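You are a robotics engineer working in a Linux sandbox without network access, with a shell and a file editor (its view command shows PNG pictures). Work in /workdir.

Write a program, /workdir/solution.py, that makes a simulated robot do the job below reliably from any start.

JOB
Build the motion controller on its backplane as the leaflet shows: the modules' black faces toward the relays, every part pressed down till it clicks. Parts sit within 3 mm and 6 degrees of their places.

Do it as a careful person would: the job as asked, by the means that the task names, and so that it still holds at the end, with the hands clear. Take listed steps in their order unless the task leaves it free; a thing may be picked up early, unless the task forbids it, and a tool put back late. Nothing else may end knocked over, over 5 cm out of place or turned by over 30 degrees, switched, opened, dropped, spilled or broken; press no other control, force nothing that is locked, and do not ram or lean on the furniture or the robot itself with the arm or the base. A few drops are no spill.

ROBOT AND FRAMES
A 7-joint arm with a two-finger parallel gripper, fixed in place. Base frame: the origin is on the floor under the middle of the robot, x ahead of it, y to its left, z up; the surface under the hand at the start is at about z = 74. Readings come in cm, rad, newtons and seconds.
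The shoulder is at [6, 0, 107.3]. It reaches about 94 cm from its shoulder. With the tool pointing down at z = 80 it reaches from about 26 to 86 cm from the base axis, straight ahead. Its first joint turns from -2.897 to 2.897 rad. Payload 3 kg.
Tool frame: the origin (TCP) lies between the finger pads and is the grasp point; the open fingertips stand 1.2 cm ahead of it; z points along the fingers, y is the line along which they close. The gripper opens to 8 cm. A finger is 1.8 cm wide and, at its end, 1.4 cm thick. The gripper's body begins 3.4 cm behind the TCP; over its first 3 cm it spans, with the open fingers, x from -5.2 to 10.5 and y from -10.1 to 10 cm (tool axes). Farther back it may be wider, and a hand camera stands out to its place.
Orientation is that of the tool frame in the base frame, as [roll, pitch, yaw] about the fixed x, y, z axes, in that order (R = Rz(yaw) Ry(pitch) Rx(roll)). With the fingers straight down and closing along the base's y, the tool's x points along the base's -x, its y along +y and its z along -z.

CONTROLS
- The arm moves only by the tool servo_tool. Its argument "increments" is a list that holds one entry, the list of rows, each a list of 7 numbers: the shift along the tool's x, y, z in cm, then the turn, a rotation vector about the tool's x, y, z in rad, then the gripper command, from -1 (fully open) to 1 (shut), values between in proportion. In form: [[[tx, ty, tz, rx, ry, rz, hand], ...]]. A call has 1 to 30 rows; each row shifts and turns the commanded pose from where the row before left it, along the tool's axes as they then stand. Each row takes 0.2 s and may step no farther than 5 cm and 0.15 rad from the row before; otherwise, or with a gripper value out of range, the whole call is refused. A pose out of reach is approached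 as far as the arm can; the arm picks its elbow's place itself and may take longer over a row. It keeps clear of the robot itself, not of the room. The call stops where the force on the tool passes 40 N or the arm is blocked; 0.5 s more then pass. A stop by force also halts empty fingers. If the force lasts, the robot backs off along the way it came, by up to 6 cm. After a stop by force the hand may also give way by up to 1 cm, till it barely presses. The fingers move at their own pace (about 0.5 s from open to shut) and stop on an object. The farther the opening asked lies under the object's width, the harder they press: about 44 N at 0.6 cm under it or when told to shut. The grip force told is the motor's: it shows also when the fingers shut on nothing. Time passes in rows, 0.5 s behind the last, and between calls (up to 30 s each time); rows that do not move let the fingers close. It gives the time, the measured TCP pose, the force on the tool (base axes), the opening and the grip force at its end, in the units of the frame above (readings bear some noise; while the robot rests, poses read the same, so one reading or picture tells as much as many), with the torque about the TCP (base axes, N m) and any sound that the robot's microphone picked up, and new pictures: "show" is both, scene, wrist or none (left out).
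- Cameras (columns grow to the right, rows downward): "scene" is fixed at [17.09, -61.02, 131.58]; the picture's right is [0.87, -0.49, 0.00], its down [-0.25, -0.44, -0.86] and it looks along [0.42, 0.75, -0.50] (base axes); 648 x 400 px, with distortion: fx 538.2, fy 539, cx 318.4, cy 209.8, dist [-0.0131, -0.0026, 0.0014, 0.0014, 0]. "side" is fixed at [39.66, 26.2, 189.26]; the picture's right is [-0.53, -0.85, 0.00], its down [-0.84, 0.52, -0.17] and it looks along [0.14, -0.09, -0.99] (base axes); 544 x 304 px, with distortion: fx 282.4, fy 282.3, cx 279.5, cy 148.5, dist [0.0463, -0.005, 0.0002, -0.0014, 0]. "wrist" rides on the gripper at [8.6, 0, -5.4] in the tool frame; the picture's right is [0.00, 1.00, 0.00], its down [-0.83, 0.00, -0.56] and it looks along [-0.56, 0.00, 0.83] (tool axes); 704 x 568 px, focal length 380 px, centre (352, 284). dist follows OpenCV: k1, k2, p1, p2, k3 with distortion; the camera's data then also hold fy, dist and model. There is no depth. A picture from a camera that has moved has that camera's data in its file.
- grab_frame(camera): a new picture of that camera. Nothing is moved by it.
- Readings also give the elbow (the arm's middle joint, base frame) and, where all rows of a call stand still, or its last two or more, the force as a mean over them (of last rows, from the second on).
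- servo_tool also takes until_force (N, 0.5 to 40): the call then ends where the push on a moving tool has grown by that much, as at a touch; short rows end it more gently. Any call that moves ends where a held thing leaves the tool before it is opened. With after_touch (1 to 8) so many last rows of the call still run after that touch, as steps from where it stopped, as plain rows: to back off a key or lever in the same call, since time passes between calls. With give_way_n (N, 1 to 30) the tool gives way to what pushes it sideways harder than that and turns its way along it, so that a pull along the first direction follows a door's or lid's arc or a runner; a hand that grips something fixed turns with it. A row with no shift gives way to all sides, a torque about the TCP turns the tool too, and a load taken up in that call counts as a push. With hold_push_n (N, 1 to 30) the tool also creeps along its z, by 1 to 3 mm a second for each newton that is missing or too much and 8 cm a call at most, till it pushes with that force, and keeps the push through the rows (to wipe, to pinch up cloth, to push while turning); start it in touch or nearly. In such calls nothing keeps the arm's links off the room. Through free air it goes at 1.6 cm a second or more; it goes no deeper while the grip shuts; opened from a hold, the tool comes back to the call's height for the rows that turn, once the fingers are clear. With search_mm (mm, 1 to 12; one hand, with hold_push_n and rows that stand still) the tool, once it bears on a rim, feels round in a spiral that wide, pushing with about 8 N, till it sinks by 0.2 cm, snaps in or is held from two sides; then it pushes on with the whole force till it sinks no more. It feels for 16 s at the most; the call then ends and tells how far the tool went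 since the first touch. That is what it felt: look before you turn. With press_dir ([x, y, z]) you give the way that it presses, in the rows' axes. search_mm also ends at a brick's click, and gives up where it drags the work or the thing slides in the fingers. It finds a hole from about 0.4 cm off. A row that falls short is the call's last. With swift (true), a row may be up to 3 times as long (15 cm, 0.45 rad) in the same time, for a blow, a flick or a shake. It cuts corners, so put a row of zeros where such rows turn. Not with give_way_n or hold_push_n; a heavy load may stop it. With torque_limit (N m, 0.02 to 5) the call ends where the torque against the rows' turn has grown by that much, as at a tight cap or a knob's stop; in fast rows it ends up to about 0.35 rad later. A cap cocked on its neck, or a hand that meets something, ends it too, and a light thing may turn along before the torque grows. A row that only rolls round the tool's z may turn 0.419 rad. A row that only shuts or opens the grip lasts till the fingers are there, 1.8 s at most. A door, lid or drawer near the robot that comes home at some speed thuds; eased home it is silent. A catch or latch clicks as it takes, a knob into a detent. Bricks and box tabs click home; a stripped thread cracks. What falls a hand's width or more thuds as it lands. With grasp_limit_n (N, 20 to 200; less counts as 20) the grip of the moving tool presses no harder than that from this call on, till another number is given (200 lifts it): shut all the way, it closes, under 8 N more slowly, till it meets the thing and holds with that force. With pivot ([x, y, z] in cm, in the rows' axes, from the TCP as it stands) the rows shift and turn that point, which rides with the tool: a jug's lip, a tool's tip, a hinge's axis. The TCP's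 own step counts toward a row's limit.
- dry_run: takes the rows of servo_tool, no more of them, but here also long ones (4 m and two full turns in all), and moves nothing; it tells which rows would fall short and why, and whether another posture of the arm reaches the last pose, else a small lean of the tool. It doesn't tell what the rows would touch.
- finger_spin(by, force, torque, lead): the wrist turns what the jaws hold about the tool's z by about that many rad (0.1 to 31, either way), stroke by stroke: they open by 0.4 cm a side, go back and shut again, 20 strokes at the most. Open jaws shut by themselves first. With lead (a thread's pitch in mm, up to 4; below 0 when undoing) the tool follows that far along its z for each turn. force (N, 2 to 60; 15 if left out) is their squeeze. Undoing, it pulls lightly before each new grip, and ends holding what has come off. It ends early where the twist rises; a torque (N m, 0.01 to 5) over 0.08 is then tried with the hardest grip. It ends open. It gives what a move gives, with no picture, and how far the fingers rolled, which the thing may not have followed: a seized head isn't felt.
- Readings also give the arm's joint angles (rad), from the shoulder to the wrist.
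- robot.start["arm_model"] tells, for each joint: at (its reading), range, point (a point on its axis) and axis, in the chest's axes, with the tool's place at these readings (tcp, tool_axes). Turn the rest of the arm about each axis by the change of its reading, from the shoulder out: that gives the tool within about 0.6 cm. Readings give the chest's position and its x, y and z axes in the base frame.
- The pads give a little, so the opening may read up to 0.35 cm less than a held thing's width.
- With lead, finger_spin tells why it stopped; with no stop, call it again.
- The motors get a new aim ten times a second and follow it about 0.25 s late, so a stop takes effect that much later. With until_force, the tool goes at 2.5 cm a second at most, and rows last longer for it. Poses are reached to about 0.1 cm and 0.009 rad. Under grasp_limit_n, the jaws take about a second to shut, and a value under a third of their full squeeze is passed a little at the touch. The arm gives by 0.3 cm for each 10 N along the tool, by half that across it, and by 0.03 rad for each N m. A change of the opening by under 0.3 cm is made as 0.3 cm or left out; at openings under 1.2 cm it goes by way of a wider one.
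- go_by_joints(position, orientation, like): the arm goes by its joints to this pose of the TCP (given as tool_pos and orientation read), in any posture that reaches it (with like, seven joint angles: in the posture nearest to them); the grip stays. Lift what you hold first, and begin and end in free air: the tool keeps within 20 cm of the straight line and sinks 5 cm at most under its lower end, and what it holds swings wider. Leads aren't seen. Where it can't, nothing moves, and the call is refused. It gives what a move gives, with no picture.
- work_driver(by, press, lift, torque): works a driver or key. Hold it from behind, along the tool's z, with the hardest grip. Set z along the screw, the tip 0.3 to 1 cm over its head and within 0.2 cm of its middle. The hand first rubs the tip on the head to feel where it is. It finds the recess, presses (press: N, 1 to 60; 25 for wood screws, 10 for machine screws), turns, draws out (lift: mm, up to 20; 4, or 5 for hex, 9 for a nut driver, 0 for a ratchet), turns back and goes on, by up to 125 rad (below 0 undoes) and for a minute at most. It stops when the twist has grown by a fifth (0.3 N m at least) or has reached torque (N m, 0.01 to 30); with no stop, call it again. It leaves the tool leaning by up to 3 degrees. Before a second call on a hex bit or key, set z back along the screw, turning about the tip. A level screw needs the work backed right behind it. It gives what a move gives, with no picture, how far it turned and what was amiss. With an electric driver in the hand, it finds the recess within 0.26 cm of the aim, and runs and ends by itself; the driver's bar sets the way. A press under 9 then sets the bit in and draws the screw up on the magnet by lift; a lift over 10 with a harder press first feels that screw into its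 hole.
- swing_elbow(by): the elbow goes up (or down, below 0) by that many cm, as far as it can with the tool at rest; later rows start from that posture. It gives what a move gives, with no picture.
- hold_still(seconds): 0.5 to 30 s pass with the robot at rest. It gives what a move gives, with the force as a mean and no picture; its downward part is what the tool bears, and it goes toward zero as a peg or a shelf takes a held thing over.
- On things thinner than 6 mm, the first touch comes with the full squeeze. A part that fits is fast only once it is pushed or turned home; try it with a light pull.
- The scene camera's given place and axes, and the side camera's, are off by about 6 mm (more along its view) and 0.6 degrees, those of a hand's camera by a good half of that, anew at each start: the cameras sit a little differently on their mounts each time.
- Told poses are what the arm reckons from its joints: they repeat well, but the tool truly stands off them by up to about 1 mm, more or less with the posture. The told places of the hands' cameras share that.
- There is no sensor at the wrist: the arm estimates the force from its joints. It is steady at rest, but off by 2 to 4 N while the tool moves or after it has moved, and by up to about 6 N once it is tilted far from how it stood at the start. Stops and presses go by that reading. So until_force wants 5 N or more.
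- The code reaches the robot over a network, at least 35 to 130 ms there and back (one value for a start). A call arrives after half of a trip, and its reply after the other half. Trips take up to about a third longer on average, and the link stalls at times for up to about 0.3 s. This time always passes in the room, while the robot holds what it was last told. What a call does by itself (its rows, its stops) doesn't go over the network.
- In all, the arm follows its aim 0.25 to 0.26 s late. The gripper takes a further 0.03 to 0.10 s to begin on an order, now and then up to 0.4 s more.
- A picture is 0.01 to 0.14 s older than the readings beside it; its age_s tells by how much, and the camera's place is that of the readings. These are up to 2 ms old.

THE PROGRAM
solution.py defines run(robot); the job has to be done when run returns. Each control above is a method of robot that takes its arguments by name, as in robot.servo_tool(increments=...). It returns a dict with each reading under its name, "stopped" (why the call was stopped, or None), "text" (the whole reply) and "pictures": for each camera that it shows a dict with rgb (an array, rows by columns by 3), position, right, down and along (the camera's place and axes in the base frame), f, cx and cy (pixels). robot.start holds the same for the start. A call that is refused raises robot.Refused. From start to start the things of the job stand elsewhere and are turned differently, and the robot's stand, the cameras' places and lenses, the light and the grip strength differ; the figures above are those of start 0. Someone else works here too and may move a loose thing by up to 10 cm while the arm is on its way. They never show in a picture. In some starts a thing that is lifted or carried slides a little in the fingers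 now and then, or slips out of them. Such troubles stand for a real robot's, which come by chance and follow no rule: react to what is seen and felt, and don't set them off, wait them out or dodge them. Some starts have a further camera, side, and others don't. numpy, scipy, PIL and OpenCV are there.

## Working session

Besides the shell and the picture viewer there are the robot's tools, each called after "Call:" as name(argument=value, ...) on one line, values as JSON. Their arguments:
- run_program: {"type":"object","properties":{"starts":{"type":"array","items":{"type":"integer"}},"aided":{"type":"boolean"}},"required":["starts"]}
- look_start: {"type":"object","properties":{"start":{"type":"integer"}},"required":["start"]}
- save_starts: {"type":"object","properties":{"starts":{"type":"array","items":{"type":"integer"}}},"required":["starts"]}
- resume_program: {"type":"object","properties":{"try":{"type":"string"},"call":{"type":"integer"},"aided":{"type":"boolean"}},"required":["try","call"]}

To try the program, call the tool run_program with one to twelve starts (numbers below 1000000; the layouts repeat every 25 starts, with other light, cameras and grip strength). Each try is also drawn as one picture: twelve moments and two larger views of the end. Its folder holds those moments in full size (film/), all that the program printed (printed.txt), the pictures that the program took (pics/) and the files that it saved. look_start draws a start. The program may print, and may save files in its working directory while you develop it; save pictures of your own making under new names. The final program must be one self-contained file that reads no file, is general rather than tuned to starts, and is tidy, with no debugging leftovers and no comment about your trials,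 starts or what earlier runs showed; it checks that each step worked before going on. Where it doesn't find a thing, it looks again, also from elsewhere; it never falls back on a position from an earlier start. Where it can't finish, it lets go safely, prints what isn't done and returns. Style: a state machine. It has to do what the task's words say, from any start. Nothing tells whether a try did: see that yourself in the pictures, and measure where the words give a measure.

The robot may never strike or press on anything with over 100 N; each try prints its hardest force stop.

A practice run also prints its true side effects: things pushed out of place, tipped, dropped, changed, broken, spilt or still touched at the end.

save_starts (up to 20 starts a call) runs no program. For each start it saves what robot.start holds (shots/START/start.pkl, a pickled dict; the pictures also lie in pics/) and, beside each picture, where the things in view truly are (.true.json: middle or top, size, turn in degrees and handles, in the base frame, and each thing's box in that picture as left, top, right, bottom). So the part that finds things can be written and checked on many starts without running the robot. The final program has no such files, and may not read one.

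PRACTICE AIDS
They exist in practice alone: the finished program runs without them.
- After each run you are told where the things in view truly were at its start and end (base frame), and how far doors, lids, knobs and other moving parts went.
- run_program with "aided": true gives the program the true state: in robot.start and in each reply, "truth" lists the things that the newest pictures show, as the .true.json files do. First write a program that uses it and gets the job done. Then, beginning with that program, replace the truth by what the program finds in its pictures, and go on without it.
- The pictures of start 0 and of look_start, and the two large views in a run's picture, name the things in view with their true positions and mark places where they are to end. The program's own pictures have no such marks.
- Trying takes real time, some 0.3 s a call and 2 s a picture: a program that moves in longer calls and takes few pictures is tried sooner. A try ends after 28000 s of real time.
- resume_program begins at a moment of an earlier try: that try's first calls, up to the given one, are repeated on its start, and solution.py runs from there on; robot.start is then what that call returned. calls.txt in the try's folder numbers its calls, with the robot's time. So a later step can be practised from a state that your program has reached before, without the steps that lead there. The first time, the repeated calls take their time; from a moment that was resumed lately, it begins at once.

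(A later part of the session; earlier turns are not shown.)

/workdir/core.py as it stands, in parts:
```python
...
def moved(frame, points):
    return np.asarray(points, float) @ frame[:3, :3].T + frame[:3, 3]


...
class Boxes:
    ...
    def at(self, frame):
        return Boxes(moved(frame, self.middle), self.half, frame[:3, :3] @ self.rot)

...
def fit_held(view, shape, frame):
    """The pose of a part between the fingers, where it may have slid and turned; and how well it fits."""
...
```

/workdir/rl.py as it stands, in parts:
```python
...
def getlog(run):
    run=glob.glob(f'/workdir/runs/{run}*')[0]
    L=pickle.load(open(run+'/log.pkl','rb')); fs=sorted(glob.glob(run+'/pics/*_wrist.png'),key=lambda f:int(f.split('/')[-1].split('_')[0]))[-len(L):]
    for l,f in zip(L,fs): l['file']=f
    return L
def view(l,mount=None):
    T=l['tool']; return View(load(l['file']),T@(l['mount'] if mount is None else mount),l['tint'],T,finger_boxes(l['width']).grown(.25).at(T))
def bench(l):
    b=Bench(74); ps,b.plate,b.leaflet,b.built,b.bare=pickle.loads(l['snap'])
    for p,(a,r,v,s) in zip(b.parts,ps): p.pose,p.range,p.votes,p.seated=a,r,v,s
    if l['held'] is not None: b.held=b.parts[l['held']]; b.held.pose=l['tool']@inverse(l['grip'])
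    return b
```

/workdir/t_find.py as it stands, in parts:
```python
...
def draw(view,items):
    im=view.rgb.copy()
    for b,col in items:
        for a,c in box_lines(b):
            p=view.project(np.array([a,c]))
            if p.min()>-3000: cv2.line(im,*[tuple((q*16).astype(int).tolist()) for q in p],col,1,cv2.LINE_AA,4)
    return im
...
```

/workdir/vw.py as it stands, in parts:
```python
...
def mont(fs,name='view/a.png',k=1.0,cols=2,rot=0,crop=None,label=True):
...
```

```bash
cd /workdir && cat src/e_machine.py src/dev.py rl.py lg.sh build.py t_find.py
```

```text
# ---------------------------------------------------------------------------- the state machine

TABLE_HEIGHT = 74.0


class State(enum.Enum):
    FIND_PLATE = enum.auto()
    SURVEY = enum.auto()
    SEARCH = enum.auto()
    CHOOSE = enum.auto()
    APPROACH = enum.auto()
    GRASP = enum.auto()
    SET_DOWN = enum.auto()
    INSERT = enum.auto()
    VERIFY = enum.auto()
    RECOVER = enum.auto()
    INSPECT = enum.auto()
    GIVE_UP = enum.auto()
    DONE = enum.auto()


class Builder:
    """Each state is the method of its name; it does one step and returns the next state."""

    MOST_MOVES = 16

    def __init__(self, robot):
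        self.robot, self.arm = robot, Arm(robot)
        self.bench = Bench(TABLE_HEIGHT)
        self.planner = Planner(self.arm, Kinematics(robot.start), self.bench)
        self.mount = inverse(self.arm.pose) @ told_camera(robot.start["pictures"]["wrist"])
        self.tint = None
        self.views = []
        self.move = self.grip = None
        self.moves = 0
        self.trouble = ""

    def run(self):
        state = State.FIND_PLATE
        while state is not State.DONE:
            state = self.step(state)

    def step(self, state):
        try:
            return getattr(self, state.name.lower())()
        except self.robot.Refused as refusal:
            return State.DONE if state is State.GIVE_UP else self.fail(f"the robot refused a call ({refusal})")

    def fail(self, trouble):
        self.trouble = trouble
        return State.GIVE_UP

    # ------------------------------------------------------------------ moving and looking

    @property
    def load(self):
        """What the hand holds, in the tool's frame."""
        return self.bench.held.shape.hull.at(inverse(self.grip)) if self.bench.held else Boxes()

    def holding(self):
        return abs(self.arm.width - self.move.hold.width) < 0.35

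    def fly(self, goal):
        """Goes round everything to the goal, or to as little above it as is clear."""
        way = self.planner.route(goal, self.load)
        return way is not None and self.arm.follow(way, 3.2)

    def travel(self, goal):
        """Flies to the goal, and feels its way down for the last part."""
        return self.fly(goal) and (apart(self.arm.pose, goal)[0] < 0.5 or self.arm.creep(goal, 9))

    def rise(self, by):
        return self.arm.follow([raised(self.arm.pose, by)], 1.5)

    def view_of(self, picture):
        tool = self.arm.pose
        return View(picture, tool @ self.mount, self.tint, tool, finger_boxes(self.arm.width).grown(0.25).at(tool))

    def picture(self):
        view = self.view_of(self.robot.grab_frame(camera="wrist")["pictures"]["wrist"])
        if self.bench.held:
            self.bench.held.pose = view.tool @ inverse(self.grip)
        return view

    def look_at(self, target, yaw, tilt, distance):
        """A view of the target from about the wished side, or None if none can be reached."""
        self.arm.want_opening(FULLY_OPEN)
        for tool in self.planner.viewpoints(target, self.mount, yaw, tilt, distance)[:3]:
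            if self.travel(tool):
                return self.picture()
        return None

    def bearing(self, point):
        way = point - self.planner.kinematics.shoulder
        return math.atan2(way[1], way[0])

    def scan(self, target, turn=0.0, tilt=0.0, distance=36):
        """Looks at a place and updates the parts; returns those that it saw."""
        view = self.look_at(target, self.bearing(target) + turn, tilt, distance)
        return self.bench.observe(view) if view else []

    # ------------------------------------------------------------------ states

    def find_plate(self):
        """Finds the backplane in the first pictures, else by looking round, and the leaflet behind it."""
        bench, shoulder = self.bench, self.planner.kinematics.shoulder
        views = [self.view_of(picture) if name == "wrist" else View(picture, told_camera(picture))
                 for name, picture in self.robot.start["pictures"].items()]
        for bearing in np.array([0, 45, -45, 90, -90, 135, -135]) * DEG:
            guess = plate_guesses(views, bench.floor, shoulder + 15 * X, 80, 1.0)[0][1]
            view = self.look_at(moved(guess, 4 * Y), self.bearing(guess[:3, 3]), 0.0, 45)
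            if view:
                views.append(view)
                _, guess = max((plate_guesses([view], floor, guess[:3, 3], 9, 0.4)[0]
                                for floor in bench.floor + np.arange(-4, 5, 2)), key=lambda g: g[0])
                plate, share = fit_plate(view, guess)
                if share > 0.75:
                    bench.plate, self.views, self.tint = plate, [view], view.tint
                    bench.leaflet = find_leaflet(views, plate)[0]
                    return State.SURVEY
            ahead = [*(shoulder + 55 * spin(Z * bearing) @ X)[:2], bench.floor]
            views += filter(None, [self.look_at(np.array(ahead), bearing, 0.0, 50)])
        return self.fail("the backplane was not found")

    def survey(self):
        """Looks the table over, and calibrates the hand camera on the backplane."""
        bench = self.bench
        shots = [(x, y, 0, 0, 37) for x, y in ((-32, 12), (-30, -14), (0, -17), (30, -14), (32, 12))]
        shots += [(6, 0, -90, 0, 21), (0, 0, -170, 45, 21), (0, 0, 0, -10, 21), (-6, 0, 90, 0, 21), (0, 4, 0, 50, 22)]
        for x, y, turn, tilt, distance in shots:
            target = moved(bench.plate, [x, y, 0])
            self.views += filter(None, [self.look_at(target, self.bearing(target) + turn * DEG, tilt * DEG, distance)])
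        for offset in 0.6 * np.array([0 * X, X, -X, Y, -Y]):
            plate, mount, share = calibrate(self.views, shifted(self.views[0].tool[:3, :3] @ offset) @ bench.plate,
                                            shifted(offset) @ self.mount)
            if share > 0.85:
                break
        else:
            return self.fail("the backplane could not be measured")
        bench.plate, self.mount = plate, mount
        for view in self.views:
            view.frame = view.tool @ self.mount
        bench.leaflet = find_leaflet(self.views, bench.plate)[0]
        for view in self.views:
            bench.observe(view)
        self.views = []
        return State.CHOOSE

    def search(self):
        """Looks for missing parts where they were last, then all over the table."""
        bench = self.bench
        places = [(p.last_place, turn, 30) for turn in (0, 1.4) for p in bench.missing if p.last_place is not None]
        places += [(moved(bench.plate, [x, y, 0]), turn, distance) for turn, distance in ((0.5, 34), (-1.2, 28))
                   for x, y in ((0, 14), (-22, 16), (-45, 18), (-42, -8), (-20, -20), (-18, 0), (18, 0), (20, -20),
                                (42, -8), (45, 18), (22, 16))]
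        for place, turn, distance in places:
            self.scan(place, turn, 12 * DEG, distance)
            if not bench.missing:
                return State.CHOOSE
        return self.fail("not found: " + ", ".join(p.shape.name for p in bench.missing))

    def choose(self):
        """Plans the next grip."""
        bench = self.bench
        if bench.built == len(bench.steps):
            return State.INSPECT
        if bench.missing:
            return State.SEARCH
        name = bench.steps[bench.built][0].name
        self.moves += 1
        if self.moves > self.MOST_MOVES:
            return self.fail(f"the {name} did not go in")
        self.move = self.planner.next_move()
        if self.move is None:
            for part in bench.loose:
                if part.shape.name == name:
                    self.scan(part.middle, 0.8 * self.moves, 10 * DEG, 22)
            self.moves += 3
            return State.CHOOSE
        return State.APPROACH

    def approach(self):
        """Brings the open hand over the part, and makes sure that the plan still fits."""
        move, part = self.move, self.move.part
        self.arm.want_opening(move.opening)
        if not self.travel(raised(move.grip_pose, HOVER)):
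            return State.RECOVER
        before = part.pose
        if part not in self.bench.observe(self.picture()):
            if part.pose is not None:
                part.lose()
            return State.CHOOSE
        distance, angle = apart(before, part.pose)
        if distance > 1.5 or angle > 0.3 or not self.planner.ranked(part, [move.hold], self.bench.obstacles(part)):
            return State.CHOOSE
        return State.GRASP

    def grasp(self):
        """Goes down, shuts the fingers and checks their width."""
        arm, move = self.arm, self.move
        goal = move.grip_pose
        arm.follow([raised(goal, HOVER)], 0.7)
        if not arm.creep(goal, 9) and apart(arm.pose, goal)[0] > 0.3:
            return State.RECOVER
        arm.settle_at(goal)
        arm.shut()
        if not self.holding():
            arm.open_to(move.opening)
            return State.RECOVER
        self.bench.held, self.grip = move.part, move.hold.tool
        return State.INSERT if move.seating else State.SET_DOWN

    def set_down(self):
        """Carries the part to its free spot and lets go once it touches the table."""
        arm, move = self.arm, self.move
        goal = move.target @ self.grip @ turned(Y, move.hold.ease)
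        if not (self.fly(goal) and self.holding()):
            return State.RECOVER
        spare = lowest(hand_boxes(arm.width), goal) - self.bench.floor
        for force in (5, 8):
            if arm.creep(raised(goal, -np.clip(spare, 0.2, 1.0)), force, 0.3) or arm.pose[2, 3] < goal[2, 3] + 0.3:
                break
        if not self.holding():
            return State.RECOVER
        self.let_go(move.target, 2.4)
        return State.CHOOSE

    def let_go(self, where, play):
        part, self.bench.held = self.bench.held, None
        part.pose, part.range = where, math.inf
        self.arm.open_to(min(self.move.hold.width + play, FULLY_OPEN))

    def check_grip(self):
        """Measures how the part sits between the fingers, as it may have slid; False if it can't."""
        view, part = self.picture(), self.bench.held
        frame, share = fit_held(view, part.shape, part.pose)
        if share > 0.6:
            part.pose, self.grip = frame, inverse(frame) @ view.tool
        self.bench.observe(view)
        return share > 0.6

    def insert(self):
        """Carries the part over its seat and presses it in till it clicks."""
        arm, seat, shape = self.arm, self.move.target, self.move.part.shape
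        if not (self.fly(seat @ self.grip) and self.holding()):
            return State.RECOVER
        if not arm.creep(raised(seat @ self.grip, shape.plug + 1.0), 7):
            self.rise(1.0)
        if not (self.holding() and self.check_grip() and self.planner.can_seat(shape, self.grip, seat)):
            return State.RECOVER
        arm.follow([raised(seat @ self.grip, shape.plug + 0.9)], 0.7)
        arm.settle_at(raised(seat @ self.grip, shape.plug + 0.5))
        arm.clicks = 0
        arm.creep(raised(seat @ self.grip, -0.1), 7, 0.15)
        for search in (3, 5):
            if not arm.clicks and self.holding():
                arm.press(30, 5, search_mm=search, press_dir=(-arm.pose[2, :3]).tolist())
        if not arm.clicks:
            return State.RECOVER
        self.let_go(seat, RELEASE_PLAY)
        return State.VERIFY

    def verify(self):
        """Looks whether the part sits in its seat."""
        self.rise(HOVER)
        self.move.part.seated = True
        self.bench.built += 1
        self.moves = 0
        self.bench.observe(self.picture())
        return State.CHOOSE

    def recover(self):
        """After a stop, a miss or a slip: gets clear, and finds out where the part is now."""
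        bench, part = self.bench, self.move.part
        if bench.held and not self.holding():
            self.let_go(self.arm.pose @ inverse(self.grip), 2.4)
            part.lose()
        self.rise(3.0)
        if bench.held:
            part.pose = self.arm.pose @ inverse(self.grip)
            self.moves += 1
            self.move = Move(part, Hold(self.grip, self.move.hold.width, 0.0, self.move.hold.up), self.move.opening)
            self.move.target = self.planner.spot(self.move, self.planner.step_of(part))
            if self.move.target is None or self.moves > self.MOST_MOVES:
                return self.fail(f"found no place for the {part.shape.name}")
            return State.SET_DOWN
        if part.pose is not None:
            part.range = math.inf
            self.scan(part.middle, 0.8 * self.moves, 10 * DEG, 22)
        return State.CHOOSE

    def inspect(self):
        self.look_at(self.bench.plate[:3, 3], self.bearing(self.bench.plate[:3, 3]), 0.0, 32)
        return State.DONE

    def give_up(self):
        print("Not done:", self.trouble)
        return State.DONE


def run(robot):
    Builder(robot).run()
import pickle, time as _time, traceback
np.set_printoptions(precision=2, suppress=True, linewidth=200)
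LOG = []
STOP_AT = globals().get('STOP_AT', 99)
_step, _picture, _note, _send = Builder.step, Builder.picture, Arm.note, Arm.send
CUR = {'calls': 0}
def P(*a): print(*a, flush=True)
def desc(f): return '(%.1f %.1f %.2f) up%s' % (*f[:3, 3], np.round(f[2, :3], 2))
def step(self, state):
    CUR['state'] = state.name; CUR['b'] = self
    if self.bench.built >= STOP_AT and state is State.CHOOSE and not self.bench.missing: return State.DONE
    t = _time.process_time()
    if state is State.APPROACH:
        m = self.move; g = m.grip_pose
        P('  MOVE', m.part.shape.name, 'SEAT' if m.seating else 'turn' if (m.hold.up != m.part.up).any() else 'shift', m.part.middle, m.part.up, 'tilt %.0f skew %.0f open %.1f merit %.2f' % (np.degrees(np.arcsin(g[2, 0])), np.degrees(m.hold.skew), m.opening, m.hold.merit), '->', m.target[:3, 3])
    out = _step(self, state)
    P('[%d] t=%.0f c=%d %s -> %s (%.1fs)' % (self.bench.built, self.arm.reading['time'], CUR['calls'], state.name, out.name, _time.process_time() - t))
    if state is State.SURVEY:
        P('plate', self.bench.plate[:3, 3], 'mount', self.mount[:3, 3], 'leaflet', (inverse(self.bench.plate) @ self.bench.leaflet)[:2, 3])
        for p in self.bench.parts: P('   ', p.shape.name, None if p.pose is None else (p.middle, p.up, round(p.range), p.votes))
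    return out
def picture(self):
    b = self.bench
    snap = pickle.dumps(([(p.pose, p.range, p.votes, p.seated) for p in b.parts], b.plate, b.leaflet, b.built, b.bare))
    v = _picture(self)
    LOG.append(dict(state=CUR['state'], tool=v.tool, width=self.arm.width, mount=self.mount, tint=v.tint, grip=self.grip, snap=snap, call=CUR['calls'],
                    held=b.parts.index(b.held) if b.held else None, focus=b.parts.index(self.move.part) if self.move else None,
                    target=self.move.target if self.move else None, truth=CUR.get('truth')))
    P('    pic', len(LOG), CUR['state'])
    return v
def send(self, rows, **o):
    ok = _send(self, rows, **o); r = self.reading
    if r['stopped'] or r.get('heard') or o:
        P('    c%d' % CUR['calls'], {k: v for k, v in o.items() if k != 'press_dir'}, r['tool_pos'], 'F', r['wrist_force'], 'w', r['width'], r.get('heard', ''), r.get('the tool went since the first touch', ''), (r['stopped'] or '')[:110])
    return ok
_cg = Builder.check_grip
def check_grip(self):
    g = self.grip; ok = _cg(self); d = inverse(self.grip) @ g; part = self.bench.held
    tr = [t for t in CUR.get('truth') or [] if np.allclose(t['size'], part.shape.size, atol=.11)]
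    tr = min(tr, key=lambda t: np.linalg.norm(t['centre'] - part.middle), default=None)
    P('    grip change', ok, 'share %.2f' % CUR['share'], d[:3, 3], '%.1f deg' % np.degrees(spin_of(d[:3, :3])[1]), tr and ('true-est', tr['centre'] - part.middle, tr.get('tilt')))
    return ok
_fh = fit_held
def fit_held(*a):
    out = _fh(*a); CUR['share'] = out[1]; return out
Builder.step, Builder.picture, Arm.send, Builder.check_grip = step, picture, send, check_grip
class Spy:
    def __init__(self, r): self.r = r; self.start = r.start; self.Refused = r.Refused
    def __getattr__(self, n):
        f = getattr(self.r, n)
        def g(**k):
            CUR['calls'] += 1; out = f(**k)
            if n == 'grab_frame':
                CUR['truth'] = out.get('truth')
                if 'keys' not in CUR: CUR['keys'] = 1; P(list(out))
            return out
        return g
_run = run
def run(robot):
    import sys, io
    t = _time.time()
    try: _run(Spy(robot))
    except Exception: traceback.print_exc(file=sys.stdout)
    pickle.dump(LOG, open('log.pkl', 'wb'))
    b = CUR['b']
    print('\n' * 3 + '.' * 1 + '\nRESULT built', b.bench.built, b.trouble, 'sim %.0f real %.0f' % (b.arm.reading['time'], _time.time() - t))
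"""replay helpers for dev logs"""
from t_find import *
from vw import load
import glob
np.set_printoptions(precision=2,suppress=True,linewidth=170)
def getlog(run):
    run=glob.glob(f'/workdir/runs/{run}*')[0]
    L=pickle.load(open(run+'/log.pkl','rb')); fs=sorted(glob.glob(run+'/pics/*_wrist.png'),key=lambda f:int(f.split('/')[-1].split('_')[0]))[-len(L):]
    for l,f in zip(L,fs): l['file']=f
    return L
def view(l,mount=None):
    T=l['tool']; return View(load(l['file']),T@(l['mount'] if mount is None else mount),l['tint'],T,finger_boxes(l['width']).grown(.25).at(T))
def bench(l):
    b=Bench(74); ps,b.plate,b.leaflet,b.built,b.bare=pickle.loads(l['snap'])
    for p,(a,r,v,s) in zip(b.parts,ps): p.pose,p.range,p.votes,p.seated=a,r,v,s
    if l['held'] is not None: b.held=b.parts[l['held']]; b.held.pose=l['tool']@inverse(l['grip'])
    return b
#!/bin/bash
# condensed log: lg.sh run [from] [to]
grep -v "^    pic\|^\.\|^$\|CHOOSE -> APPROACH\|APPROACH -> GRASP\|GRASP -> SET_DOWN\|GRASP -> INSERT\|SET_DOWN -> CHOOSE\|VERIFY -> CHOOSE\|INSERT -> VERIFY\|(array" runs/$1*/printed.txt | grep -v "until_force': \(9\|10\)} .* w [0-9.]*   $" | sed "s/{'until_force': \([0-9]*\)}/u\1/; s/{'hold_push_n': 30, 'search_mm': \([0-9]*\)}/search\1/; s/stopped in row \([0-9]*\): the force on the tool changed.*/STOP\1/; s/stopped in row [0-9]*: it sank and bears.*/sank/; s/  */ /g; s/terminal block/term/" | sed -n "${2:-1},${3:-400}p" | cut -c1-170
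import sys,glob
src=''.join(open(f).read() for f in sorted(glob.glob('/workdir/src/[a-e]_*.py')))
open('/workdir/core.py','w').write(src)
if len(sys.argv)>1 and sys.argv[1]=='core': sys.exit()
for name in sys.argv[1:]: src+='\n\n'+open(f'/workdir/src/{name}.py').read()
open('/workdir/solution.py','w').write(src)
from t_lab import *
import time,json
PL=pickle.load(open('plates.pkl','rb'))
STEPS=leaflet_steps(); SH=list(dict.fromkeys(s for s,_ in STEPS))
def truth(s):
    T=json.load(open(f'shots/{s}/pics/000_scene.true.json'))['things']
    for cam in ('side','wrist'):
        for t in json.load(open(f'shots/{s}/pics/000_{cam}.true.json'))['things']:
            if not any(t['centre']==u['centre'] for u in T): T.append(t)
    return T
def draw(view,items):
    im=view.rgb.copy()
    for b,col in items:
        for a,c in box_lines(b):
            p=view.project(np.array([a,c]))
            if p.min()>-3000: cv2.line(im,*[tuple((q*16).astype(int).tolist()) for q in p],col,1,cv2.LINE_AA,4)
    return im
if __name__=='__main__':
  ims=[]
  for s in range(25):
    S=pickle.load(open(f'shots/{s}/start.pkl','rb')); T=tool_pose(S)
    V={k:View(p,told_camera(p),None,T,finger_boxes(8).grown(.25).at(T) if k=='wrist' else Boxes()) for k,p in S['pictures'].items()}
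    P=PL[s].copy(); v=V['wrist']; t=time.time()
    L,m=find_leaflet(list(V.values()),P); rel=inverse(P)@L; t1=time.time()-t
    mask=v.cover(PLATE_BOXES.at(P).grown(.2)+LEAFLET_BOXES.at(L).grown(1))
    P[2,3]=74
    F=find_parts(v,SH,P,mask); TT=truth(s)
    line=[]
    for f in F:
        c=moved(f.pose,f.shape.middle); u=min(TT,key=lambda t:np.linalg.norm(t['centre']-c)); d=np.linalg.norm(u['centre']-c)
        ok=np.allclose(u['size'],f.shape.size,atol=.11) and abs(f.pose[2,0])>.9
        dy=np.degrees(wrap(2*(np.arctan2(f.pose[1,2],f.pose[0,2])-np.radians(u['yaw'])))/2)
        if (not ok or d>1.8 or abs(dy)>12 or f.agreement<.65) and not (f.shape is FUSE and d>3 and abs(f.pose[2,0])>.9): line.append('%s a%.2f s%.2f d%.1f y%.0f up%s r%.0f'%(f.shape.name[:9],f.agreement,f.sight,d,dy,np.abs(f.pose[2,:3]).argmax(),f.range))
    miss=[t['name'][:9] for t in TT if (v.labels_at(v.project(np.array(t['centre'])+CORNERS*max(t['size'])/2))!=UNSEEN).all() and np.linalg.norm(t['centre']-v.eye)<55 and not any(np.linalg.norm(t['centre']-moved(f.pose,f.shape.middle))<2 for f in F)]
    print(s,len(F),line,'MISS',miss)
    ims.append(draw(v,[(f.shape.boxes.at(f.pose),(255,0,255)) for f in F]+[(LEAFLET_SHEET.at(L),(255,0,0))]))
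  pickle.dump(ims,open('/tmp/ims.pkl','wb'))
```

```bash
cd /workdir && ls runs && ls runs/009_start7 && ./lg.sh 009 1 260
```

```text
003_start0
004_start0
005_start0
006_start0
007_start0
008_start5
008_start7
009_start7
calls.txt
film
film.png
log.pkl
pics
printed.txt
solution.py
['stopped', 'text', 'taken', 'truth', 'pictures']
[0] t=3 c=2 FIND_PLATE -> SURVEY (1.9s)
[0] t=48 c=23 SURVEY -> CHOOSE (8.9s)
plate [ 60.5 -22.92 74. ] mount [ 8.36 -0.1 -5.39] leaflet [ 1. 22.5]
 MOVE supply module turn [43.86 -4.45 75.9 ] [1. 0. 0.] tilt 47 skew 0 open 7.8 merit 1.11 -> [56.44 15.07 74. ]
 c34 u5 [56.68, 14.72, 78.05] F [1.7, 0.4, 1.9] w 5.37 STOP16
 MOVE supply module SEAT [56.44 15.07 77.35] [0. 0. 1.] tilt 0 skew 0 open 7.8 merit 1.83 -> [ 63.68 -13.12 74.8 ]
 c45 u7 [63.63, -13.11, 82.27] F [0.1, 1.1, -1.8] w 5.37 
 grip change True share 0.92 [ 0.03 0. -0.03] -0.2 deg ('true-est', array([-0.03, -0.11, 0.05]), 0)
 c50 u7 [63.73, -13.15, 81.04] F [0.9, 0.1, -3.4] w 5.37 STOP8
 c51 search3 [63.66, -13.16, 79.91] F [-0.2, 1.1, -0.2] w 5.41 snap [-0.03, -0.01, -0.16] sank
 MOVE processor module shift [78.52 6.08 76.2 ] [1. 0. 0.] tilt 0 skew 0 open 7.8 merit 0.99 -> [61.87 21.24 76.2 ]
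 c63 u5 [64.57, 19.09, 76.43] F [1.9, 0.8, -1.3] w 5.37 STOP16
 MOVE processor module turn [64.44 19.09 76.2 ] [1. 0. 0.] tilt 47 skew 0 open 7.8 merit 1.10 -> [64.44 19.09 74. ]
 c74 u5 [64.15, 18.46, 78.13] F [-1.5, -2.0, 0.4] w 5.37 STOP15
 MOVE processor module SEAT [64.44 19.09 77.35] [0. 0. 1.] tilt 0 skew 0 open 7.8 merit 1.83 -> [ 63.69 -18.22 74.8 ]
 c82 u7 [63.74, -18.19, 82.26] F [1.5, 0.9, -3.6] w 5.37 
 grip change True share 0.90 [-0.04 0. 0.04] -0.1 deg ('true-est', array([-0.03, -0.05, 0.03]), 0)
 c87 u7 [63.72, -18.26, 80.15] F [0.4, -0.3, -0.4] w 5.37 
 c88 search3 [63.7, -18.26, 80.03] F [1.0, -0.1, -1.5] w 5.41 snap [-0.02, -0.01, -0.13] sank
 MOVE input module shift [79.52 18.03 75.2 ] [1. 0. 0.] tilt 0 skew 0 open 7.8 merit 0.99 -> [63.85 15.79 75.2 ]
 c99 {} [66.03, 19.14, 79.54] F [0.7, -0.4, -1.9] w 0.0 stopped in row 9: the held thing left the tool; the commanded pose is now the measured one
[2] t=213 c=99 SET_DOWN -> RECOVER (0.0s)
[2] t=215 c=101 RECOVER -> CHOOSE (0.0s)
[2] t=215 c=101 CHOOSE -> SEARCH (0.0s)
[2] t=218 c=103 SEARCH -> CHOOSE (0.3s)
 MOVE input module shift [70.3 19.3 75.2] [1. 0. 0.] tilt -0 skew 0 open 7.8 merit 0.99 -> [63.85 15.79 75.2 ]
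 c112 u5 [64.56, 19.28, 75.51] F [-0.3, -0.7, -0.9] w 5.37 STOP15
 MOVE input module turn [64.44 19.09 75.2 ] [1. 0. 0.] tilt 49 skew 0 open 7.8 merit 1.09 -> [64.44 19.09 74. ]
 c122 u5 [64.11, 18.59, 77.74] F [0.1, -1.1, 0.4] w 5.37 STOP16
 MOVE input module SEAT [64.44 19.09 77.35] [0. 0. 1.] tilt 0 skew 0 open 7.8 merit 1.83 -> [ 63.7 -22.62 74.8 ]
 c131 u7 [63.73, -22.67, 82.27] F [1.0, -2.1, -1.7] w 5.37 
 grip change True share 0.97 [ 0. 0. -0.01] -0.0 deg ('true-est', array([-0.03, -0.02, -0.03]), 1)
 c135 u7 [63.71, -22.59, 80.14] F [0.9, -0.4, 1.2] w 5.37 
 c136 search3 [63.7, -22.66, 79.98] F [0.2, -1.1, -1.8] w 5.37 snap [-0.03, -0.03, -0.13] sank
 MOVE output module turn [ 44.56 -39.57 75.2 ] [1. 0. 0.] tilt 43 skew 0 open 6.4 merit 1.04 -> [ 44.52 -40.94 74. ]
 c146 u5 [44.42, -41.58, 78.7] F [0.3, 0.6, 2.3] w 5.37 STOP16
 MOVE output module SEAT [ 44.52 -40.94 77.35] [0. 0. 1.] tilt 0 skew 0 open 7.8 merit 1.83 -> [ 63.7 -26.02 74.8 ]
 c157 u7 [63.76, -26.02, 82.34] F [1.2, -0.1, -3.7] w 5.37 
 grip change True share 0.72 [-1.38 0. 0.44] 12.2 deg ('true-est', array([0.04, 0.91, 0.4 ]), 0)
[3] t=332 c=158 INSERT -> RECOVER (0.6s)
[3] t=334 c=159 RECOVER -> SET_DOWN (0.1s)
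 c161 u5 [44.37, -41.54, 79.33] F [1.7, -1.3, -2.0] w 5.37 STOP17
 MOVE output module SEAT [ 44.53 -42.94 77.35] [0. 0. 1.] tilt 0 skew 0 open 7.8 merit 1.83 -> [ 63.7 -26.02 74.8 ]
 c171 u7 [63.68, -26.06, 82.34] F [0.6, 0.3, -1.8] w 5.34 
 grip change True share 0.69 [-0.2 -0. 0.07] -0.2 deg ('true-est', array([0.02, 0.07, 0.07]), 0)
 c176 u7 [63.71, -25.91, 81.17] F [-1.9, -1.2, 0.8] w 5.34 STOP9
 c177 search3 [63.73, -25.92, 80.03] F [0.5, 1.2, 0.4] w 5.34 snap [0.0, -0.01, -1.13] sank
 MOVE safety module shift [ 55.81 -41.72 75.2 ] [-1. -0. -0.] tilt -0 skew 0 open 7.8 merit 0.99 -> [ 43.94 -37.65 75.2 ]
 c189 u5 [44.58, -41.08, 75.5] F [1.3, -3.0, -2.9] w 5.37 STOP15
 MOVE safety module turn [ 44.52 -40.94 75.2 ] [-1. -0. -0.] tilt 49 skew 0 open 7.8 merit 1.09 -> [ 44.52 -40.94 74. ]
 c200 u5 [44.02, -40.97, 77.8] F [-1.3, -3.1, -1.1] w 5.37 STOP16
 MOVE safety module SEAT [ 44.52 -40.94 77.35] [0. 0. 1.] tilt 0 skew 0 open 7.8 merit 1.83 -> [ 63.71 -29.42 74.8 ]
[4] t=417 c=203 APPROACH -> CHOOSE (0.4s)
 MOVE safety module SEAT [ 44.58 -40.95 77.35] [0. 0. 1.] tilt -0 skew 0 open 7.8 merit 1.83 -> [ 63.71 -29.42 74.8 ]
 c212 u7 [63.73, -29.4, 82.4] F [1.5, -1.4, -2.0] w 5.37 
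 grip change True share 0.82 [-0.03 0. -0.02] -0.2 deg ('true-est', array([-0.03, -0.13, 0.03]), 1)
 c217 u7 [63.77, -29.41, 80.09] F [-0.5, -1.1, 0.9] w 5.37 
 c218 search3 [63.71, -29.47, 79.93] F [-1.5, 0.4, -1.3] w 5.37 snap [-0.05, -0.04, -0.16] sank
 MOVE axis module shift [ 65.01 -44.88 75.5 ] [1. 0. 0.] tilt 0 skew 0 open 7.8 merit 0.99 -> [ 45.95 -48.24 75.5 ]
 c230 u5 [46.56, -45.15, 75.75] F [-0.5, -0.3, 1.3] w 5.37 STOP16
 MOVE axis module turn [ 46.53 -44.94 75.5 ] [1. 0. 0.] tilt 51 skew 0 open 7.8 merit 1.12 -> [ 46.53 -44.94 74. ]
 c241 u5 [46.44, -45.17, 78.05] F [0.6, -0.5, 1.2] w 5.37 STOP15
 MOVE axis module SEAT [ 46.53 -44.94 77.35] [0. 0. 1.] tilt 0 skew 0 open 7.8 merit 1.83 -> [ 63.71 -33.12 74.8 ]
 c252 u7 [63.72, -33.07, 82.28] F [0.9, 0.8, -2.6] w 5.37 
 grip change True share 0.70 [0.05 0. 1.03] 2.9 deg ('true-est', array([-0.01, -0.17, 1. ]), 0)
 c257 u7 [63.72, -33.0, 81.15] F [1.5, 0.8, -0.7] w 5.37 STOP13
 c258 search3 [63.73, -33.14, 80.02] F [-0.6, 1.1, 0.1] w 5.37 snap [0.0, -0.13, -1.16] sank
 MOVE blue term shift [49.15 7.43 74.7 ] [1. 0. 0.] tilt 0 skew 0 open 5.8 merit 0.73 -> [57.12 13.9 74.7 ]
 c269 u5 [56.2, 15.31, 75.43] F [0.1, -0.1, -1.3] w 3.3 STOP14
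 MOVE blue term turn [56.44 15.07 74.7 ] [1. 0. 0.] tilt 51 skew 0 open 5.8 merit 0.54 -> [56.44 15.07 74. ]
 c277 u5 [56.92, 14.14, 76.56] F [1.1, 0.7, 2.1] w 3.3 STOP15
 MOVE blue term SEAT [56.44 15.07 75.35] [0. 0. 1.] tilt 0 skew 0 open 5.8 merit 1.44 -> [ 63.68 -13.12 80.6 ]
[6] t=575 c=280 APPROACH -> CHOOSE (0.2s)
 MOVE blue term SEAT [56.5 14.93 75.35] [0. 0. 1.] tilt 0 skew 0 open 5.8 merit 1.44 -> [ 63.68 -13.12 80.6 ]
 c291 u7 [63.68, -13.16, 85.35] F [1.6, -1.3, -1.5] w 3.3 
 grip change True share 0.89 [0.38 0. 0.65] 0.7 deg ('true-est', array([ 0.03, -0.44, 0.69]), 0)
[6] t=604 c=292 INSERT -> RECOVER (0.4s)
[6] t=605 c=293 RECOVER -> SET_DOWN (0.1s)
 c295 u5 [64.57, -3.17, 76.83] F [0.6, -1.9, -0.4] w 3.3 STOP17
 MOVE blue term SEAT [64.47 -2.91 75.35] [0. 0. 1.] tilt 0 skew 0 open 5.8 merit 1.44 -> [ 63.68 -13.12 80.6 ]
 c305 u7 [63.72, -13.13, 85.33] F [0.4, -0.3, -1.8] w 3.3 
 grip change True share 0.84 [-0.15 0. 0.04] 3.8 deg ('true-est', array([-0.01, -0.12, 0.11]), 0)
 c310 u7 [63.7, -12.91, 84.13] F [0.3, 1.7, -1.5] w 3.3 STOP7
 c311 search3 [63.68, -12.9, 83.44] F [0.6, 0.6, -0.4] w 3.3 snap [0.01, 0.0, -0.61] sank
 MOVE memory block turn [ 41.5 -19.94 75. ] [0. 1. 0.] tilt 51 skew 0 open 3.9 merit 0.78 -> [ 46.5 -26.94 74. ]
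[7] t=642 c=316 APPROACH -> CHOOSE (0.2s)
[7] t=642 c=316 CHOOSE -> SEARCH (0.0s)
[7] t=648 c=318 SEARCH -> CHOOSE (0.3s)
 MOVE memory block SEAT [ 41.59 -20.03 75.4 ] [0. 0. 1.] tilt 0 skew 0 open 4.4 merit 1.44 -> [ 63.69 -18.22 80.5 ]
[7] t=653 c=320 APPROACH -> CHOOSE (0.3s)
 MOVE memory block turn [ 41.76 -20.33 74.75] [1. 0. 0.] tilt 51 skew 0 open 4.4 merit 0.60 -> [ 44.51 -28.94 74. ]
 c330 u5 [44.02, -29.89, 76.39] F [0.1, -1.1, 1.7] w 1.9 STOP16
 MOVE memory block SEAT [ 44.51 -28.94 75.4 ] [0. 0. 1.] tilt 0 skew 0 open 4.4 merit 1.44 -> [ 63.69 -18.22 80.5 ]
 c338 u7 [63.73, -18.18, 85.44] F [0.3, 0.3, -0.3] w 1.9 
 grip change True share 0.80 [ 0.43 0. -0.34] -1.2 deg ('true-est', array([-0.03, -0.32, -0.33]), 1)
 c343 u7 [63.7, -18.55, 84.34] F [-0.6, 1.0, -1.4] w 1.9 STOP5
 c344 search3 [63.7, -18.39, 83.54] F [0.5, -0.2, -2.2] w 1.9 snap [0.02, 0.14, -0.8] sank
 MOVE white term shift [75.22 -6.26 74.7 ] [1. 0. 0.] tilt 0 skew 0 open 5.8 merit 0.73 -> [61.48 12.21 74.7 ]
 c355 u5 [60.16, 13.31, 75.85] F [1.8, -0.3, 1.0] w 3.3 STOP14
 c356 u8 [60.17, 13.3, 75.85] F [1.5, -0.9, 1.4] w 3.3 STOP3
 MOVE white term turn [60.44 13.08 74.7 ] [1. 0. 0.] tilt 51 skew 0 open 5.8 merit 0.54 -> [60.44 17.08 74. ]
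 c366 u5 [61.45, 16.74, 76.48] F [2.0, 1.3, 1.3] w 3.3 STOP15
 MOVE white term SEAT [60.44 17.08 75.35] [0. 0. 1.] tilt 0 skew 0 open 5.8 merit 1.44 -> [ 63.7 -22.62 80.6 ]
 c376 u7 [63.72, -22.66, 85.37] F [0.1, -3.5, -0.6] w 3.3 
 grip change True share 0.82 [-0.06 0. 0.07] 2.8 deg ('true-est', array([-0.02, -0.15, -0. ]), 0)
 c381 u7 [63.67, -22.49, 83.67] F [0.6, -1.8, 0.3] w 3.3 STOP11
 c382 search3 [63.67, -22.52, 83.56] F [1.4, 0.4, -0.2] w 3.3 snap [-0.02, -0.03, -0.11] sank
 MOVE red term shift [ 74.81 -44.64 74.7 ] [1. 0. 0.] tilt -15 skew 0 open 5.8 merit 0.58 -> [ 43.86 -48.11 74.7 ]
 c394 u5 [44.79, -46.63, 75.64] F [-0.3, 0.1, 0.1] w 3.3 STOP14
 MOVE red term turn [ 44.53 -46.94 74.7 ] [1. 0. 0.] tilt 51 skew 0 open 5.8 merit 0.54 -> [ 44.53 -46.94 74. ]
 c404 u5 [43.99, -47.88, 76.53] F [-1.6, -2.0, -0.2] w 3.3 STOP15
 MOVE red term SEAT [ 44.53 -46.94 75.35] [0. 0. 1.] tilt 0 skew 0 open 5.8 merit 1.44 -> [ 63.7 -26.02 80.6 ]
 c414 u7 [63.73, -26.05, 85.35] F [0.3, -1.1, 0.3] w 3.3 
 grip change True share 0.93 [-0.65 -0. 1.59] -6.4 deg ('true-est', array([-0.03, 0.87, 1.63]), 0)
[9] t=847 c=415 INSERT -> RECOVER (0.4s)
[9] t=848 c=416 RECOVER -> SET_DOWN (0.1s)
 c418 u5 [52.45, -42.54, 77.55] F [0.1, -0.2, -0.1] w 3.3 
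 MOVE red term SEAT [ 52.53 -42.93 75.35] [0. 0. 1.] tilt 0 skew 0 open 5.8 merit 1.44 -> [ 63.7 -26.02 80.6 ]
[9] t=859 c=421 APPROACH -> CHOOSE (0.2s)
 MOVE red term shift [ 52.05 -40.17 74.7 ] [1. 0. 0.] tilt 0 skew 0 open 4.4 merit 0.73 -> [ 48.77 -48.27 74.7 ]
 c430 u5 [48.51, -46.5, 75.54] F [-0.7, -1.6, 0.4] w 3.3 STOP15
 MOVE red term turn [ 48.53 -46.94 74.7 ] [1. 0. 0.] tilt 51 skew 0 open 5.8 merit 0.54 -> [ 46.53 -46.94 74. ]
 c440 u5 [46.66, -47.95, 76.52] F [2.2, 1.2, 1.8] w 3.3 STOP16
 MOVE red term SEAT [ 46.53 -46.94 75.35] [0. 0. 1.] tilt 0 skew 0 open 5.8 merit 1.44 -> [ 63.7 -26.02 80.6 ]
 c450 u7 [63.73, -26.0, 85.41] F [1.1, -2.5, -0.4] w 3.3 
 grip change True share 0.82 [-0.19 -0. 0.11] 3.5 deg ('true-est', array([-0.03, -0.11, 0.09]), 0)
 c455 u7 [63.66, -25.8, 83.66] F [1.2, -2.2, 0.1] w 3.3 STOP10
 c456 search3 [63.65, -25.85, 83.5] F [2.1, -0.2, -0.1] w 3.3 snap [-0.05, -0.04, -0.1] sank
 MOVE yellow term shift [ 71.02 -28.93 74.7 ] [1. 0. 0.] tilt -15 skew 0 open 2.8 merit 0.39 -> [71.12 13.93 74.7 ]
 c464 u9 [71.11, -29.34, 76.41] F [0.0, -0.7, 1.2] w 2.82 STOP11
[10] t=943 c=464 GRASP -> RECOVER (0.0s)
[10] t=951 c=467 RECOVER -> CHOOSE (0.3s)
 MOVE yellow term shift [ 71.03 -29.16 74.7 ] [1. 0. 0.] tilt -15 skew 0 open 2.8 merit 0.39 -> [71.12 13.93 74.7 ]
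 c471 u9 [71.19, -29.62, 76.44] F [2.0, 0.9, 1.9] w 2.82 STOP10
[10] t=962 c=471 GRASP -> RECOVER (0.0s)
[10] t=968 c=474 RECOVER -> CHOOSE (0.3s)
 MOVE yellow term shift [ 71.03 -29.32 74.7 ] [1. 0. 0.] tilt -15 skew 0 open 2.8 merit 0.39 -> [71.12 13.93 74.7 ]
 c478 u9 [71.25, -29.7, 76.39] F [0.2, -1.4, 0.6] w 2.82 STOP11
[10] t=978 c=478 GRASP -> RECOVER (0.0s)
[10] t=983 c=481 RECOVER -> CHOOSE (0.3s)
 MOVE yellow term shift [ 71.08 -29.46 74.7 ] [1. 0. 0.] tilt 15 skew 0 open 2.8 merit 0.39 -> [70.2 22.42 74.7 ]
 c485 u9 [71.25, -29.93, 76.44] F [0.8, -0.2, 1.7] w 2.79 STOP11
[10] t=993 c=485 GRASP -> RECOVER (0.0s)
[10] t=1002 c=489 RECOVER -> CHOOSE (0.3s)
 MOVE yellow term shift [ 71.12 -29.58 74.7 ] [1. 0. 0.] tilt 15 skew 0 open 2.8 merit 0.39 -> [70.2 22.42 74.7 ]
 c493 u9 [71.25, -29.98, 76.36] F [0.3, 0.2, 2.2] w 2.82 STOP11
[10] t=1014 c=493 GRASP -> RECOVER (0.0s)
[10] t=1020 c=496 RECOVER -> CHOOSE (0.4s)
 MOVE yellow term shift [ 71.14 -29.81 74.7 ] [1. 0. 0.] tilt 15 skew 0 open 2.8 merit 0.39 -> [70.2 22.42 74.7 ]
 c500 u9 [71.18, -30.25, 76.37] F [0.6, -1.2, 1.4] w 2.82 STOP11
[10] t=1030 c=500 GRASP -> RECOVER (0.0s)
[10] t=1036 c=503 RECOVER -> CHOOSE (0.4s)
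 MOVE yellow term shift [ 71.18 -30.02 74.7 ] [1. 0. 0.] tilt 15 skew 0 open 2.8 merit 0.39 -> [70.2 22.42 74.7 ]
 c507 u9 [71.31, -30.5, 76.41] F [2.0, 0.7, -0.8] w 2.86 STOP11
[10] t=1046 c=507 GRASP -> RECOVER (0.0s)
[10] t=1051 c=510 RECOVER -> CHOOSE (0.3s)
 MOVE yellow term shift [ 71.15 -30.22 74.7 ] [1. 0. 0.] tilt 15 skew 0 open 2.8 merit 0.39 -> [70.2 22.42 74.7 ]
 c514 u9 [71.23, -30.6, 76.38] F [-0.7, 1.2, 0.5] w 2.79 STOP11
[10] t=1059 c=514 GRASP -> RECOVER (0.0s)
[10] t=1062 c=517 RECOVER -> CHOOSE (0.3s)
 MOVE yellow term shift [ 71.13 -30.47 74.7 ] [1. 0. 0.] tilt 15 skew 0 open 2.8 merit 0.39 -> [70.2 22.42 74.7 ]
 c521 u9 [71.25, -30.84, 76.34] F [1.8, 0.9, -0.2] w 2.82 STOP11
[10] t=1070 c=521 GRASP -> RECOVER (0.0s)
[10] t=1073 c=524 RECOVER -> CHOOSE (0.3s)
 MOVE yellow term shift [ 71.06 -30.88 74.7 ] [1. 0. 0.] tilt 15 skew 0 open 2.8 merit 0.39 -> [70.2 22.42 74.7 ]
 c528 u9 [71.13, -31.3, 76.37] F [0.9, -0.1, 0.9] w 2.86 STOP10
[10] t=1081 c=528 GRASP -> RECOVER (0.0s)
[10] t=1086 c=531 RECOVER -> CHOOSE (0.3s)
 MOVE yellow term shift [ 71.04 -31.1 74.7 ] [1. 0. 0.] tilt 15 skew 0 open 2.8 merit 0.39 -> [70.2 22.42 74.7 ]
 c535 u9 [71.19, -31.51, 76.4] F [1.0, -0.7, 0.7] w 2.82 STOP10
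[10] t=1095 c=535 GRASP -> RECOVER (0.0s)
[10] t=1102 c=538 RECOVER -> CHOOSE (0.3s)
 MOVE yellow term shift [ 71.02 -31.37 74.7 ] [1. 0. 0.] tilt 15 skew 0 open 2.8 merit 0.39 -> [ 47.18 -29.77 74.7 ]
 c542 u9 [71.09, -31.75, 76.39] F [1.0, 0.1, 0.7] w 2.82 STOP11
[10] t=1113 c=542 GRASP -> RECOVER (0.0s)
[10] t=1121 c=546 RECOVER -> CHOOSE (0.4s)
 MOVE yellow term shift [ 71.04 -31.53 74.7 ] [1. 0. 0.] tilt 15 skew 0 open 2.8 merit 0.39 -> [ 51.8 -42.47 74.7 ]
 c551 u9 [71.11, -31.92, 76.4] F [-1.4, 0.3, 2.2] w 2.79 STOP10
[10] t=1133 c=551 GRASP -> RECOVER (0.0s)
[10] t=1141 c=554 RECOVER -> CHOOSE (0.3s)
 MOVE yellow term shift [ 71.09 -31.75 74.7 ] [1. 0. 0.] tilt 15 skew 0 open 2.8 merit 0.39 -> [ 53.8 -42.47 74.7 ]
 c558 u9 [71.13, -32.2, 76.41] F [1.4, 1.5, 2.5] w 2.82 STOP10
[10] t=1152 c=558 GRASP -> RECOVER (0.0s)
[10] t=1158 c=561 RECOVER -> CHOOSE (0.3s)
 MOVE yellow term shift [ 71.11 -31.9 74.7 ] [1. 0. 0.] tilt 15 skew 0 open 2.8 merit 0.39 -> [ 53.8 -42.47 74.7 ]
 c565 u9 [71.22, -32.26, 76.4] F [-0.1, -0.2, 1.0] w 2.82 STOP11
[10] t=1168 c=565 GRASP -> RECOVER (0.0s)
[10] t=1172 c=568 RECOVER -> CHOOSE (0.3s)
 MOVE yellow term shift [ 71.11 -32.06 74.7 ] [1. 0. 0.] tilt 15 skew 0 open 2.8 merit 0.39 -> [ 53.8 -42.47 74.7 ]
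 c572 u9 [71.2, -32.53, 76.39] F [0.3, 0.2, 2.0] w 2.75 STOP10
[10] t=1179 c=572 GRASP -> RECOVER (0.0s)
[10] t=1182 c=575 RECOVER -> CHOOSE (0.3s)
[10] t=1182 c=575 CHOOSE -> GIVE_UP (0.0s)
Not done: the yellow term did not go in
[10] t=1182 c=575 GIVE_UP -> DONE (0.0s)
RESULT built 10 the yellow term did not go in sim 1182 real 504
```

```bash
cd /workdir && cat vw.py t_lab.py | head -60
```

```text
from PIL import Image, ImageDraw
import glob, json, numpy as np
def mont(fs,name='view/a.png',k=1.0,cols=2,rot=0,crop=None,label=True):
    ims=[(Image.open(f) if isinstance(f,str) else Image.fromarray(f)).convert('RGB') for f in fs]
    if crop: ims=[im.crop(crop) for im in ims]
    ims=[im.rotate(rot) for im in ims]
    w,h=int(max(i.width for i in ims)*k),int(max(i.height for i in ims)*k)
    M=Image.new('RGB',(w*cols,h*((len(ims)+cols-1)//cols)))
    for i,im in enumerate(ims):
        im=im.resize((int(im.width*k),int(im.height*k)),Image.LANCZOS)
        if label and isinstance(fs[i],str): ImageDraw.Draw(im).text((3,3),fs[i].split('/')[-1],fill='red')
        M.paste(im,((i%cols)*w,(i//cols)*h))
    M.save(name)
def load(f):
    c=json.load(open(f[:-4]+'.json')); c={k:(np.array(v) if isinstance(v,list) else v) for k,v in c.items()}
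    c['rgb']=np.array(Image.open(f).convert('RGB')); return c
def proj(c,P):
    d=np.atleast_2d(P)-c['position']; z=d@c['along']
    return np.c_[c['cx']+c['f']*(d@c['right'])/z, c['cy']+c.get('fy',c['f'])*(d@c['down'])/z]
from core import *
from vw import mont
import pickle,sys
PAL=np.array([(0,90,90),(0,0,0),(130,130,130),(255,255,255),(0,0,255),(255,0,0),(255,255,0),(0,200,0),(255,140,0),(180,0,255),(255,180,200)],np.uint8)
C0=Rotation.from_matrix(np.array([[0,1,0],[-.8269,0,-.5624],[-.5624,0,.8269]]).T).as_matrix()
M0=pose(spin([-.0046,-.0022,-.0088])@C0,[8.683,-.126,-5.374])
def mk(l,mount=M0,tint=None):
    T=tool_pose(dict(orientation=l['o'],tool_pos=l['p']))
    return View(l['pic'],T@mount,tint,T,finger_boxes(l.get('w',8)).grown(.25).at(T))
if __name__=='__main__':
    D={l['tag']:l for l in pickle.load(open('runs/006_start0/views.pkl','rb'))}
    S=pickle.load(open('shots/0/start.pkl','rb')); tint=table_tint(S['pictures']['wrist']['rgb']); print(tint)
    V=[mk(D[k],tint=tint) for k in ['axis lying','axis above','axis hover','axis done','term lying','term above']]
    mont([PAL[v.labels] for v in V],cols=3,k=.65)
```

```bash
cd /workdir && python3 build.py core && cat > t_held.py <<'EOF'
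from rl import *
L=getlog(sys.argv[1]); ims=[]
for i,l in enumerate(L):
    if l['state']=='INSERT':
        v=view(l); b=bench(l); p=b.held
        f,share=fit_held(v,p.shape,p.pose)
        tr=min([t for t in l['truth'] if np.allclose(t['size'],p.shape.size,atol=.11)],key=lambda t:np.linalg.norm(t['centre']-p.middle))
        print(i,p.shape.name,'true-null',tr['centre']-p.middle,tr.get('tilt'),'share',share,'true-fit',tr['centre']-moved(f,p.shape.middle))
        im=draw(v,[(p.shape.boxes.at(p.pose),(255,0,255)),(p.shape.boxes.at(f),(0,255,255))])
        ims.append(im[130:530,152:552])
mont(ims,cols=4,k=1.0)
EOF
python3 t_held.py 009
```

```text
13 supply module true-null [-0.03 -0.09  0.08] 0 share 0.92 true-fit [-0.03 -0.11  0.05]
18 processor module true-null [-0.03 -0.01 -0.01] 0 share 0.8987341772151899 true-fit [-0.03 -0.05  0.03]
25 input module true-null [-0.03 -0.02 -0.02] 1 share 0.971830985915493 true-fit [-0.03 -0.02 -0.03]
29 output module true-null [ 0.04 -0.08  0.01] 0 share 0.7241379310344828 true-fit [0.04 0.91 0.4 ]
31 output module true-null [ 0.02 -0.13  0.01] 0 share 0.6885245901639344 true-fit [0.02 0.07 0.07]
37 safety module true-null [-0.03 -0.09  0.05] 1 share 0.8169014084507042 true-fit [-0.03 -0.13  0.03]
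42 axis module true-null [-0.02 -0.03 -0.03] 0 share 0.7049180327868853 true-fit [-0.01 -0.17  1.  ]
48 blue terminal block true-null [ 0.03 -0.04  0.05] 0 share 0.8852459016393442 true-fit [ 0.03 -0.44  0.69]
50 blue terminal block true-null [-0.01 -0.17  0.07] 0 share 0.8392857142857143 true-fit [-0.01 -0.12  0.11]
57 memory block true-null [-0.03  0.08  0.01] 1 share 0.8035714285714286 true-fit [-0.03 -0.32 -0.33]
62 white terminal block true-null [-0.02 -0.14 -0.07] 0 share 0.8181818181818182 true-fit [-0.02 -0.15 -0.  ]
67 red terminal block true-null [-0.03  0.05  0.05] 0 share 0.9344262295081968 true-fit [-0.03  0.87  1.63]
72 red terminal block true-null [-0.03 -0.21 -0.01] 0 share 0.8214285714285714 true-fit [-0.03 -0.11  0.09]
```

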